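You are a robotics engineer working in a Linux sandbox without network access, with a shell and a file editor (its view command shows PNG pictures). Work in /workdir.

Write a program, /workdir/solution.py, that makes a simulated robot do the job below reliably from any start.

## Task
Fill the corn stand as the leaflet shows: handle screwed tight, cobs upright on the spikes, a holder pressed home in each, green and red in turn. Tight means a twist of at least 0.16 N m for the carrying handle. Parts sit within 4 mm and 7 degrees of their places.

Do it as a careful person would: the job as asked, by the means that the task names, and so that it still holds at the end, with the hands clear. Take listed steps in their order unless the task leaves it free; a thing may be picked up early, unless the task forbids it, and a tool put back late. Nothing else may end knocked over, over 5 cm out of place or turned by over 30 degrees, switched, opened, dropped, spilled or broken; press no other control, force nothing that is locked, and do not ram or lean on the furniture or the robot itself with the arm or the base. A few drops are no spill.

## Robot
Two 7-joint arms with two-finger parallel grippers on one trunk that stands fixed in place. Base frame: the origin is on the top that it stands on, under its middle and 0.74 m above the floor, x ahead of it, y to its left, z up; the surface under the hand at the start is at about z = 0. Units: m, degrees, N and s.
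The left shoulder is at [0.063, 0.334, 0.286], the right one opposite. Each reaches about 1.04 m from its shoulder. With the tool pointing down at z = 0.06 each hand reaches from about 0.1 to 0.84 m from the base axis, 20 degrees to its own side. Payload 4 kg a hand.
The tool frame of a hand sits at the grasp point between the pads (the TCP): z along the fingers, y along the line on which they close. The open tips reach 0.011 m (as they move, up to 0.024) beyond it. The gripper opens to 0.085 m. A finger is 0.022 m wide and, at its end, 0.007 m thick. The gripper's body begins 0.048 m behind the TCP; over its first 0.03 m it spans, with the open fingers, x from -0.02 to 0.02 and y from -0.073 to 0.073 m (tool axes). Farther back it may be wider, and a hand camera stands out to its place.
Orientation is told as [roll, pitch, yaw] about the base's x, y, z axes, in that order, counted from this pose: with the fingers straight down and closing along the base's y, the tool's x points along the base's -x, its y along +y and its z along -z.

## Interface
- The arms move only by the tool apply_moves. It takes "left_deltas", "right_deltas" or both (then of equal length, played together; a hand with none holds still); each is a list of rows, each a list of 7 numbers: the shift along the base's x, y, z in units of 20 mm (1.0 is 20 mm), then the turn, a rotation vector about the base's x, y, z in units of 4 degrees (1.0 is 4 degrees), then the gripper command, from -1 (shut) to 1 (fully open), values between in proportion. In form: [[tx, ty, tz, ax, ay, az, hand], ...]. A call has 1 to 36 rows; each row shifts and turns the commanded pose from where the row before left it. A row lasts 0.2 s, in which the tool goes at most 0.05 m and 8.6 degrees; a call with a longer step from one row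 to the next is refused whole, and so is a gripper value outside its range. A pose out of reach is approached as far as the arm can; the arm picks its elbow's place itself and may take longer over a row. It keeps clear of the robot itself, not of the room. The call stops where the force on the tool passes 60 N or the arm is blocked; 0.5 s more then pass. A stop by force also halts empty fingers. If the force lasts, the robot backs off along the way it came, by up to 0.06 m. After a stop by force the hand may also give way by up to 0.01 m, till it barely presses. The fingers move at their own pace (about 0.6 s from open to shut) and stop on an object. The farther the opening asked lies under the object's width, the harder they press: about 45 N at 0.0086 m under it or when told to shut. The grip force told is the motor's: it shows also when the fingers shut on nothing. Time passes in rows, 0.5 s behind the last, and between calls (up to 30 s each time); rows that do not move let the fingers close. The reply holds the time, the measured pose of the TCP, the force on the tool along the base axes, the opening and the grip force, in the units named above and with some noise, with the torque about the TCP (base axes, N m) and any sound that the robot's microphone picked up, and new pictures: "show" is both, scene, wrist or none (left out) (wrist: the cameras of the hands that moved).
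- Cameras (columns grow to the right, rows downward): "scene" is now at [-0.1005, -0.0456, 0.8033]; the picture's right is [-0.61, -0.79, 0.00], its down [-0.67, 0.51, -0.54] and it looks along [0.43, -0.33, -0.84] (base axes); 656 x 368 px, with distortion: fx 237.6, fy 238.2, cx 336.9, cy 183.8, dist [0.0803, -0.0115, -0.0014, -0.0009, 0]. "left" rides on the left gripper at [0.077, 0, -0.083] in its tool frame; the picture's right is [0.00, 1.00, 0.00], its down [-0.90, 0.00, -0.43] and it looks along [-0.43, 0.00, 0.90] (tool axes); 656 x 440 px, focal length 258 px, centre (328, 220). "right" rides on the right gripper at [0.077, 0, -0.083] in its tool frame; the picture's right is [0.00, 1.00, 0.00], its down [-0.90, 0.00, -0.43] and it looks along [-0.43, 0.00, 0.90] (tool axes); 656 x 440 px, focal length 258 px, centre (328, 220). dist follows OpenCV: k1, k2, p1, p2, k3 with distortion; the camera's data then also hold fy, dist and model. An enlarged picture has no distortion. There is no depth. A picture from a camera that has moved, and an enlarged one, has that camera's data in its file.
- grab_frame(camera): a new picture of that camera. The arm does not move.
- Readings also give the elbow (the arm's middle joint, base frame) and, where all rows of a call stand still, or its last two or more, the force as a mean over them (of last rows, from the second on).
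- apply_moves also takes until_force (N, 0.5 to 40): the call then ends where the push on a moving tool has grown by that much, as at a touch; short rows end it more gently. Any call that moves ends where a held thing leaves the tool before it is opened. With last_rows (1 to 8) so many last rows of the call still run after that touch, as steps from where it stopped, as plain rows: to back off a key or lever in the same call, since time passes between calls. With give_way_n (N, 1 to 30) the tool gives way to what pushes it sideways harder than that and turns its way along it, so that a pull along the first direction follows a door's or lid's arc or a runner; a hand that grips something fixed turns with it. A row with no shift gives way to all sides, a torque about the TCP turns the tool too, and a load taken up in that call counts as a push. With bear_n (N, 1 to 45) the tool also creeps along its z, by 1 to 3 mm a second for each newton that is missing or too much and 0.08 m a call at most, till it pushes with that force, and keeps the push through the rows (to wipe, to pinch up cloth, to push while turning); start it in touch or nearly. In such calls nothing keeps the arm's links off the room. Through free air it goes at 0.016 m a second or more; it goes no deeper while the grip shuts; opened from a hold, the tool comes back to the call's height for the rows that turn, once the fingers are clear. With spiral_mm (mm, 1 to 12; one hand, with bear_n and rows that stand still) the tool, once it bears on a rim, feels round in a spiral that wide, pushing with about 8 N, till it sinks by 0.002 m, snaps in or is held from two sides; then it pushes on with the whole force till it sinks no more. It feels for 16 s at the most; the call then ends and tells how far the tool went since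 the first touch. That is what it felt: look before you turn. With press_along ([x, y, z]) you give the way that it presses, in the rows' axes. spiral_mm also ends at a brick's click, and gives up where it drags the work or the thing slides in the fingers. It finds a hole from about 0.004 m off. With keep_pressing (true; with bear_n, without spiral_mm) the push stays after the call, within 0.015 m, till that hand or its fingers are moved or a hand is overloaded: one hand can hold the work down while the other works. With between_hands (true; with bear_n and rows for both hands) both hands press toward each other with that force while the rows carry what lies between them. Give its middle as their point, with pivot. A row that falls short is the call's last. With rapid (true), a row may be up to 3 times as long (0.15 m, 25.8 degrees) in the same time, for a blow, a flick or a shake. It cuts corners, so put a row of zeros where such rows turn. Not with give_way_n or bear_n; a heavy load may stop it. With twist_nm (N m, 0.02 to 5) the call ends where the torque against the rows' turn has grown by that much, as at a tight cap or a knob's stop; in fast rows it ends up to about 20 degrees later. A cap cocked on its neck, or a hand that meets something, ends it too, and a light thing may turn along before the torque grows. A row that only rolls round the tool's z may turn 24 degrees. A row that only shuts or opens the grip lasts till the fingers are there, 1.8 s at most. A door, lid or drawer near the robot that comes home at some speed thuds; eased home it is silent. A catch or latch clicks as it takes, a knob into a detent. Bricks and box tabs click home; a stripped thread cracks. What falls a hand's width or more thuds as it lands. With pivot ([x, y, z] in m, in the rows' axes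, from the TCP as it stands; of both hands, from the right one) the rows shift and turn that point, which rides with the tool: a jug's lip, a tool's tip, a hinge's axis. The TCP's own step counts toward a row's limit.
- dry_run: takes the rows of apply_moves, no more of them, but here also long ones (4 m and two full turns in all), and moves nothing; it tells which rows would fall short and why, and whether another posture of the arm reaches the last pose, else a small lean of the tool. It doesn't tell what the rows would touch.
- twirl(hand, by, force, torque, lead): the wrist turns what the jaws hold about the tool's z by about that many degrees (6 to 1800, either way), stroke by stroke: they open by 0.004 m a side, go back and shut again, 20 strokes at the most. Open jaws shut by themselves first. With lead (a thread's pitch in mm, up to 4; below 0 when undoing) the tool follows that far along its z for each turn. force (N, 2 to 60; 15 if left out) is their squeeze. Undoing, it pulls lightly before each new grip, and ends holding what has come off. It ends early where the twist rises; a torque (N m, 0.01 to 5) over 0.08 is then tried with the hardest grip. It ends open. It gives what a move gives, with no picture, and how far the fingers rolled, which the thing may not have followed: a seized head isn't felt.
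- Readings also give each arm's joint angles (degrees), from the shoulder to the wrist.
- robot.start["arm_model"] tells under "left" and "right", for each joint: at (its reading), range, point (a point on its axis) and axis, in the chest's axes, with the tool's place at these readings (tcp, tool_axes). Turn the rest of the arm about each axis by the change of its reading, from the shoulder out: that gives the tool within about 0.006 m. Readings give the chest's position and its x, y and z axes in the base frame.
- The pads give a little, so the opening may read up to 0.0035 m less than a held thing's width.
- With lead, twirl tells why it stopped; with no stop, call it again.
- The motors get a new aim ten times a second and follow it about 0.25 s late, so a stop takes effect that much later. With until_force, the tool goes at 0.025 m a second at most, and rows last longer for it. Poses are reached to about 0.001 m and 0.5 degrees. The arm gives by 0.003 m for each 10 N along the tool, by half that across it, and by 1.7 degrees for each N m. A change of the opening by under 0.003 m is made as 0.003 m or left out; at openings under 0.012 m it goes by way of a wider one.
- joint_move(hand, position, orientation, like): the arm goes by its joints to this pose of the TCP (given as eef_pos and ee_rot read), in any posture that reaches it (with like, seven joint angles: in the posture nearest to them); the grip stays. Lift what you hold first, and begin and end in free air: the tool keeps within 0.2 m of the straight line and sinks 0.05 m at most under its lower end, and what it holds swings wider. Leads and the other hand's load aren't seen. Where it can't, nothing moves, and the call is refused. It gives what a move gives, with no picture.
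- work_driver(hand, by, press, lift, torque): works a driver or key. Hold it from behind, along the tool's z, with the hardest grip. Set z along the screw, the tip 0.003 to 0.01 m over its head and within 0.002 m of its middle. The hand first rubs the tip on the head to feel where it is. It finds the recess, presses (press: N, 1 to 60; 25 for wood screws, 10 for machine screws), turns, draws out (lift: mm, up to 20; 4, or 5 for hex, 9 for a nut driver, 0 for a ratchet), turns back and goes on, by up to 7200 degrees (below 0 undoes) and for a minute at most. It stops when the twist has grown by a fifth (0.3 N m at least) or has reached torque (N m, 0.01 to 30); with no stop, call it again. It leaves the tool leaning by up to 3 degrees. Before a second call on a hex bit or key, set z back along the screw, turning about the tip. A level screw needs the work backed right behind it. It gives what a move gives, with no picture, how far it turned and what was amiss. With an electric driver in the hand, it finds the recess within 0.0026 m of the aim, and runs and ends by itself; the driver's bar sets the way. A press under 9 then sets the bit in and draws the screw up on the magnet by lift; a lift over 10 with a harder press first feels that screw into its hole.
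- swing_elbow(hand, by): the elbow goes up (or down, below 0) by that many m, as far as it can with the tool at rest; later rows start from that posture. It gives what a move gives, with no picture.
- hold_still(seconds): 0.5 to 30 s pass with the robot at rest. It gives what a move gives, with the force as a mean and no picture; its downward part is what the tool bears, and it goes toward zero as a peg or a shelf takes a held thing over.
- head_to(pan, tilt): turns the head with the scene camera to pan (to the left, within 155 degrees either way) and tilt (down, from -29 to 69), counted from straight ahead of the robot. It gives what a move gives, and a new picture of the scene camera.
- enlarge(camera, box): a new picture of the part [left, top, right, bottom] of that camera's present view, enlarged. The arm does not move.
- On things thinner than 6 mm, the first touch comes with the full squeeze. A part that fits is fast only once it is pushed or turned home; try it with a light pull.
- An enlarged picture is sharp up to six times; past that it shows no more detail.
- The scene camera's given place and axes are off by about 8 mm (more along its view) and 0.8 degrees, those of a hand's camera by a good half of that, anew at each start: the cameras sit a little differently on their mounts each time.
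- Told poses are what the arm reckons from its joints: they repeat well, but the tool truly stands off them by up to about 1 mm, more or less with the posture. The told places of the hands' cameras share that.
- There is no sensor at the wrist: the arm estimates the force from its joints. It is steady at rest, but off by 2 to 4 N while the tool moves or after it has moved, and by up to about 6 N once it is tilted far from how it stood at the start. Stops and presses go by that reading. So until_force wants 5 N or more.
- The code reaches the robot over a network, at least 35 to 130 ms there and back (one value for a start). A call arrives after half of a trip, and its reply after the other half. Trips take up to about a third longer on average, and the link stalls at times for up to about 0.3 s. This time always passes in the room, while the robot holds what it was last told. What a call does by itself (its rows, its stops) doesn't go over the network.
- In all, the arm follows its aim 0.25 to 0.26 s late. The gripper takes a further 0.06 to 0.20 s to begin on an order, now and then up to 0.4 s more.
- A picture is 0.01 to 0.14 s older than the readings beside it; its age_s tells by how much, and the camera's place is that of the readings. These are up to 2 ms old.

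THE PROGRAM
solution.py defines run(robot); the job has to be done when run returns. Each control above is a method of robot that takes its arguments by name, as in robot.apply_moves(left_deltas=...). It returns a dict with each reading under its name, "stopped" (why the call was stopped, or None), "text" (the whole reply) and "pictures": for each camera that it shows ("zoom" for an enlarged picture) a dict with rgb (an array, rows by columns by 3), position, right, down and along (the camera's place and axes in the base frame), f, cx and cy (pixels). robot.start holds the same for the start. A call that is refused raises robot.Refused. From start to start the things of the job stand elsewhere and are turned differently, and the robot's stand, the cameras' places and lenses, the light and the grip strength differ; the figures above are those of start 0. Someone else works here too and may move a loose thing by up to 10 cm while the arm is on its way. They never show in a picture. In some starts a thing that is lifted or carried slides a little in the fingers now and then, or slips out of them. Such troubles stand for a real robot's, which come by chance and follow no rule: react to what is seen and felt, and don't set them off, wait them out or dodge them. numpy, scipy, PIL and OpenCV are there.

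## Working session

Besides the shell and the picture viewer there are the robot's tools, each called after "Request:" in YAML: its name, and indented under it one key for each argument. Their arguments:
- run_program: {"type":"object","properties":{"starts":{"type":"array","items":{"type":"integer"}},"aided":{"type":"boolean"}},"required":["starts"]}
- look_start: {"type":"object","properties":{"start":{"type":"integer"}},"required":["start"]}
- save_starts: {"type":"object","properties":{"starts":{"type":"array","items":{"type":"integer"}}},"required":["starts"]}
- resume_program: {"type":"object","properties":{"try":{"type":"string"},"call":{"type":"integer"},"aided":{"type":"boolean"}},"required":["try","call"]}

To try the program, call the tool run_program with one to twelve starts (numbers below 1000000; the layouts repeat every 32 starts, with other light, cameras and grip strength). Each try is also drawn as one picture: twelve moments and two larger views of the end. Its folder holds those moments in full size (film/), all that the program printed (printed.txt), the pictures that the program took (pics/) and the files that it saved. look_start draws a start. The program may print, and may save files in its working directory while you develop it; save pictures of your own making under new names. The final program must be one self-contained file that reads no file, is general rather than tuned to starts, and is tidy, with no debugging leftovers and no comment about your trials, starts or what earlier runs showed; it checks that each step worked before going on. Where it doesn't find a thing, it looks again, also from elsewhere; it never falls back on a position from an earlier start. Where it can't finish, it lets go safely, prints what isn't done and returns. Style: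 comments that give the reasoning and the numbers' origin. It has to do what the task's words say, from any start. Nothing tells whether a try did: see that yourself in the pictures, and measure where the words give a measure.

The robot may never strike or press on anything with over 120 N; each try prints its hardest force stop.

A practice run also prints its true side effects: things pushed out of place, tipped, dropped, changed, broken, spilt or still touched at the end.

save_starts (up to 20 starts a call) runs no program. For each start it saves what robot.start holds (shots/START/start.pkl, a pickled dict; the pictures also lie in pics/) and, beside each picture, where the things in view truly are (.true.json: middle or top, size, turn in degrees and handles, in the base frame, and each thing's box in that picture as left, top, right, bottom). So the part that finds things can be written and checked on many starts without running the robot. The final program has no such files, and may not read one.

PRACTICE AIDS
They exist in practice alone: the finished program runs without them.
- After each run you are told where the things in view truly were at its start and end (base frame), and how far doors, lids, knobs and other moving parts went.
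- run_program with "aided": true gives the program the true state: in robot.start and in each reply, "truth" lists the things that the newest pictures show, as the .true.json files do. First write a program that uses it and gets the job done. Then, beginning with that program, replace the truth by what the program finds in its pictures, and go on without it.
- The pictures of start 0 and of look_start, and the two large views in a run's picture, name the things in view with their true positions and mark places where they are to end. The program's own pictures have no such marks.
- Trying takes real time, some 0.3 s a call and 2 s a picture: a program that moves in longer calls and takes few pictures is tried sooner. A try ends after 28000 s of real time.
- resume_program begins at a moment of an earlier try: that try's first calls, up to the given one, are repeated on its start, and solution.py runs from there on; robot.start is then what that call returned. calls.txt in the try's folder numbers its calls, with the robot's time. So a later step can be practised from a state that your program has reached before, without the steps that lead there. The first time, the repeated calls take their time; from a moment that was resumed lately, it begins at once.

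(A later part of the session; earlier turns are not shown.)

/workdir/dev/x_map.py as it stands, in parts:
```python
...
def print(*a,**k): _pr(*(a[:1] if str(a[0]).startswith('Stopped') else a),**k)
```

```bash
cd /workdir && sed -n 504,800p src/f_job.py
```

```text
    # ---- The steps ---------------------------------------------------------------------------
    def fill(self, seat):
        """Bring a part of the right kind into a seat, make it fast, and see that it is there."""
        kind, again = seat[0], seat in self.room.filled
        self.arm.snapped = False
        if again:
            # An attempt that was broken off has left the part there, but maybe 12 mm proud.
            self.room.filled.remove(seat)
            part = self.room.seated(seat).moved(shifted(np.eye(4), 0.006 * UP))
            stop = self.planner.choose(seating_grasps(part), self.room.obstacles(), self.arm.joints)
            self.arm.grip(needed(stop, "grasp").opening)
            self.take_hold(stop)
            self.check_width(kind)
        else:
            for part in list(self.room.loose):
                if self.planner.hems_in(seat, part):
                    self.shift(part)
            self.fetch(seat)
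            stop = self.insert(seat)
        self.press(PUSHES[kind])
        if kind == "handle":
            self.screw_tight()
        self.let_go(stop.opening)
        if kind in COLOURS and not (self.arm.snapped or again):
            raise Trouble(f"the {kind} holder didn't snap home")
        if self.review(seat):
            raise Trouble(f"the {kind} part doesn't show in its seat")
        self.fast.add(seat)

    def free_holders(self, home):
        """Work loose the holders that are stuck in the block, which a plain lift would take along.

        Each little lift draws the pin out by about 3 mm, and leads the block toward its home.
        """
        def plan(part):
            # The block may shift under the holder, so the fingers open wide.
            return part.upright and self.planner.choose(
                seating_grasps(part, play=0.025), self.room.obstacles(part), self.arm.joints)

        for _ in HOLDER_SEATS:
            part = next(filter(self.room.is_stuck, self.room.loose), None)
            if not part:
                return
            place = transform(home @ np.linalg.inv(self.room.slabs["block"].pose), part.foot)
            for _ in range(5):
                part, grasp = self.approach(part, plan)
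                self.take_hold(grasp)
                self.arm.line(shifted(self.arm.aim, at_height(place - part.foot, 0.004)), 0.001)
                self.arm.rows(STILL, STILL, 8)
                self.let_go(grasp.opening)
            self.map_room()
        raise Trouble("a holder doesn't come out of the block")

    def return_block(self, home):
        """If the block has left its home, drag it back by the peg on which the handle waited."""
        def astray():
            shift, spin = difference(self.room.slabs["block"].pose, home)
            return max(norm(shift) / 0.05, norm(spin) / 30)     # as a share of what the task allows

        if astray() < 0.5:
            return
        for part in list(self.room.loose):
            if not part.upright and self.room.slabs["block"].covers(part.belly):
                self.shift(part)        # it would roll off, and be shoved against the stand
        block = self.room.slabs["block"].pose
        tips = transform(block, BLOCK_PEG) + 0.003 * UP
        grasps = [Stop(pinch(leaning(side), tips, PEG_WIDTH, 0.0), 0.025, 0.0, PEG_WIDTH)
                  for side in range(0, 360, 30)]
        grasp = needed(self.planner.choose(grasps, self.room.obstacles(), HANGING), "grasp")
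        self.arm.grip(grasp.opening)
        self.take_hold(grasp)
        # The peg turns in the pads, so the block follows like a cart with its axle at the back. It
        # ends straighter if that is first drawn as near to its home as it gets.
        ahead = block[:3, 0] * (transform(home - block, -0.09 * EX) @ block[:3, 0])
        for goal in (shifted(grasp.pose, ahead), home @ np.linalg.inv(block) @ grasp.pose):
            self.arm.line(goal, 0.001, until_force=2 * TOUCH)
        self.let_go(grasp.opening)
        self.map_room()
        if astray() > 1:
            print("Not done: the handle's block is not back in its place.")

    def lost(self):
        """The seats that were filled once, but whose parts have gone astray since."""
        return [seat for seat in ALL_SEATS if seat in self.fast and seat not in self.room.filled]

    def clear_stand(self):
        """Get out what has fallen among the cobs; the nearest of them are set aside meanwhile."""
        def make_room(part):
            spot = needed(room.free_spots(), "free spot")[0]
            spikes = sorted(range(8), key=lambda spike: norm(room.spike_foot(spike) - part.belly))
            return any(self.move_cob(spike, spot) for spike in spikes
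                       if room.topmost()[spike] != "spike")

        room = self.room
        for _ in range(8):
            part = next((part for part in room.loose if room.stand.covers(part.belly)), None)
            grasp = part and self.plan_shifting(part)
            if not part or grasp and not room.aside:
                break
            # The more cobs are out of the way, the less there is to gain by moving one more.
            if cost_of(grasp) > DETOUR * (2 + len(room.aside)) and make_room(part):
                self.map_room()
            elif grasp:
                self.shift(part)
            else:
                self.roll_free(part)
        for seat in set(self.lost()) & set(COB_SEATS):
            self.fill(seat)
            self.review(*self.lost())       # its holder is still in it
        for spike in reversed(list(room.aside)):
            needed(self.move_cob(spike), "way to put a cob back")

    def back_off(self):
        """Get the hand clear and empty; what it still holds goes back where it was taken."""
        if not self.held:
            self.arm.grip(max(self.arm.jaws, min(self.arm.opening + 0.008, FULLY_OPEN)))
        self.arm.line(shifted(self.arm.aim, np.clip(0.3 - self.arm.aim[2, 3], 0, RISE) * UP), 0.012)
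        if self.held and self.arm.opening > EMPTY:
            upright = self.origin.upright and self.planner.set_down(
                self.held, self.origin.foot, self.arm.joints, self.room.obstacles(self.origin))
            self.put_down(upright or self.grasp)
        self.held = None

    def persist(self, step, *seats):
        """Do a step; after any trouble, back off, look anew from other places and try again."""
        disturbed = False
        for self.planner.failures in range(10):
            try:
                if disturbed:
                    self.back_off()
                    if self.calibrated:     # a part that stands proud shows beside its place
                        self.review(*seats, *self.lost(), within=0.006)
                if disturbed or not self.calibrated:
                    self.map_room()
                self.clear_stand()
                return step(*seats)
            except (Trouble, self.robot.Refused) as trouble:
                print("Trouble:", trouble)
                disturbed = not isinstance(trouble, Rethink)
        raise Trouble("a step has failed ten times")

    def work(self):
        self.park_left_arm()
        self.persist(self.fill, HANDLE_SEAT)
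        # A stuck holder is freed now, since one that falls among the cobs is hard to get at.
        home = self.room.slabs["block"].pose
        self.persist(lambda: self.free_holders(home))
        self.persist(lambda: self.return_block(home))
        for seats in (COB_SEATS, HOLDER_SEATS):
            for seat in self.planner.order(seats):
                self.persist(self.fill, seat)
        # A holder that shows in its place vouches for the cob under it.
        for seat in self.review(HANDLE_SEAT, *HOLDER_SEATS):
            self.fast.remove(seat)
            self.persist(self.fill, seat)

    def undone(self):
        aside = [seats[spike] for seats in (COB_SEATS, HOLDER_SEATS) for spike in self.room.aside]
        return [seat for seat in ALL_SEATS if seat not in self.fast or seat in aside + self.lost()]

    def give_up(self):
        """End with the hand empty and clear; a part that can't go back is set down where it is."""
        with suppress(Trouble, self.robot.Refused):
            self.back_off()
        with suppress(Trouble, self.robot.Refused):
            if self.held:
                self.lower(shifted(self.arm.aim, -self.held.moved(self.arm.aim).lowest * UP))
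                self.let_go(min(self.arm.opening + 0.01, FULLY_OPEN))


def run(robot):
    job = Job(robot)
    try:
        job.work()
        print("Done: the handle is tight, and all cobs and holders show in their places.")
    except Exception as trouble:        # whatever it was, the hand has to end empty and clear
        job.give_up()
        missing = [kind if kind == "handle" else f"{kind} part on spike {spike + 1}"
                   for kind, spike in job.undone()]
        print(f"Stopped, as {trouble}. Not done:", ", ".join(missing) or "the last check")
```

```bash
cd /workdir && python - <<'E'
import glob,re,os
for s in (5042,5038,5051,5057,5060):
    d=glob.glob(f'runs/06[123]_start{s}')[0]
    fs=sorted(os.path.basename(f)[:-4] for f in glob.glob(d+'/pics/*.png'))
    idx=[i for i,f in enumerate(fs) if 'zoom' not in f]
    groups=[]
    for i in idx:
        if groups and i-groups[-1][-1]<=3: groups[-1].append(i)
        else: groups.append([i])
    print(s,[(fs[max(g[0]-4,0):g[0]+1],len(g)) for g in groups if len(g)>3 and g[0]>5])
E
cat dev/pm.py
```

```text
5042 [(['157_zoom', '168_zoom', '171_zoom', '179_zoom', '182_right'], 6)]
5038 [(['132_zoom', '144_zoom', '147_zoom', '156_zoom', '159_right'], 6)]
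5051 [(['233_zoom', '246_zoom', '251_zoom', '264_zoom', '267_right'], 6)]
5057 [(['110_zoom', '123_zoom', '126_zoom', '135_zoom', '138_right'], 6)]
5060 [(['182_zoom', '194_zoom', '197_zoom', '206_zoom', '209_right'], 6)]
import cv2,glob,numpy as np,sys
T=[]; W=1312//int(sys.argv[1]); H=W*440//656
for a in sys.argv[2:]:
    r,ns=a.split(':')
    for n in ns.split(','):
        f=glob.glob(f'/workdir/runs/*{r}/pics/{int(n):03d}_*.png')[-1]; im=cv2.imread(f); k=min(W/im.shape[1],H/im.shape[0]); im=cv2.resize(im,None,fx=k,fy=k,interpolation=cv2.INTER_AREA)[:H,:W]
        c=np.zeros((H,W,3),np.uint8); c[:im.shape[0],:im.shape[1]]=im; cv2.putText(c,r[-4:]+':'+n,(5,16),0,.5,(0,255,255),1); T.append(c)
w=int(sys.argv[1]); T+=[T[0]*0]*(-len(T)%w)
cv2.imwrite('/tmp/pm.png',np.vstack([np.hstack(T[i:i+w]) for i in range(0,len(T),w)]))
```

```bash
cd /workdir && ls runs/061_start5042/pics | grep png | awk -F_ '$1>=179 && $1<=222' | tr '\n' ' '; echo; ls runs/061_start5038/pics | grep png | awk -F_ '$1>=156 && $1<=200' | tr '\n' ' '; sed -n 168,184p runs/061_start5042/calls.txt | tr '\n' ';'
```

```text
179_zoom.png 182_right.png 184_right.png 186_right.png 188_right.png 190_right.png 192_right.png 195_zoom.png 198_zoom.png 206_zoom.png 217_zoom.png 220_zoom.png 
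156_zoom.png 159_right.png 161_right.png 163_right.png 166_right.png 168_right.png 170_right.png 173_zoom.png 175_zoom.png 178_zoom.png 180_zoom.png 182_zoom.png 184_zoom.png 186_zoom.png 188_zoom.png 191_zoom.png 193_zoom.png 196_zoom.png 198_zoom.png 168 503.4 s apply_moves;169 506.8 s apply_moves;170 509.5 s apply_moves;171 511.2 s apply_moves;172 513.3 s apply_moves;173 516.8 s joint_move;174 516.9 s enlarge;175 520.3 s apply_moves;176 523.1 s apply_moves;177 524.8 s apply_moves;178 525.8 s apply_moves;179 526.7 s apply_moves;180 527.7 s apply_moves;181 529.1 s apply_moves;182 531.2 s apply_moves;183 533.0 s joint_move;184 534.8 s joint_move;
```

```bash
cd /workdir && python dev/pm.py 4 061_start5042:179,184,186,206 061_start5038:156,161,163,178
```

```text
(no output)
```

View /tmp/pm.png

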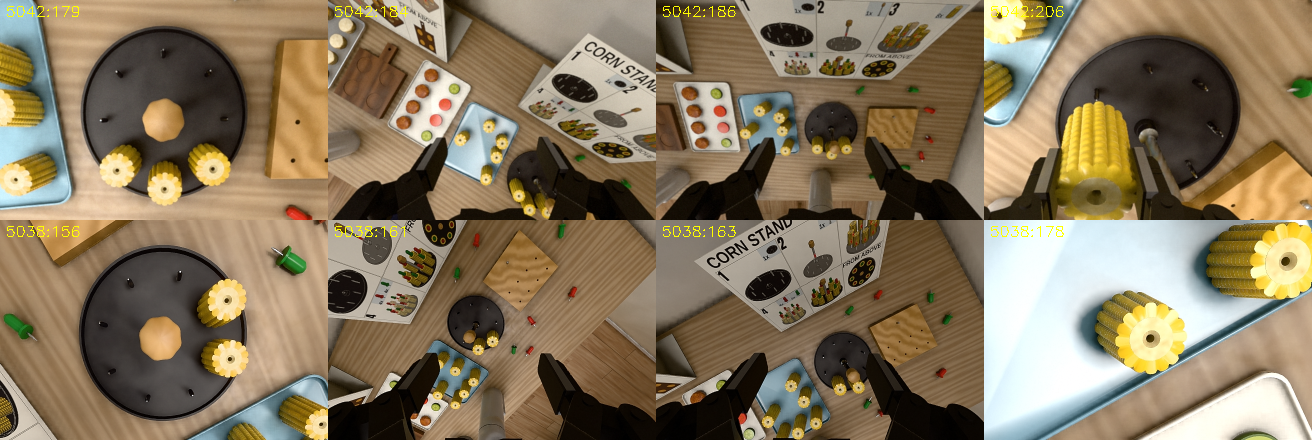

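```bash
cd /workdir && for d in runs/06[123]_*; do cmp -s solution.py $d/solution.py || echo DIFF $d; done; cat src/[a-f]_*.py | cmp - solution.py && echo "clean build"; grep -n -E "^(import|from) " solution.py | wc -l; grep -n -E "print\(|open\(|imwrite|sleep|truth" solution.py
```

```text
clean build
11
2175:            print("Not done: the handle's block is not back in its place.")
2233:                print("Trouble:", trouble)
2270:        print("Done: the handle is tight, and all cobs and holders show in their places.")
2275:        print(f"Stopped, as {trouble}. Not done:", ", ".join(missing) or "the last check")
```

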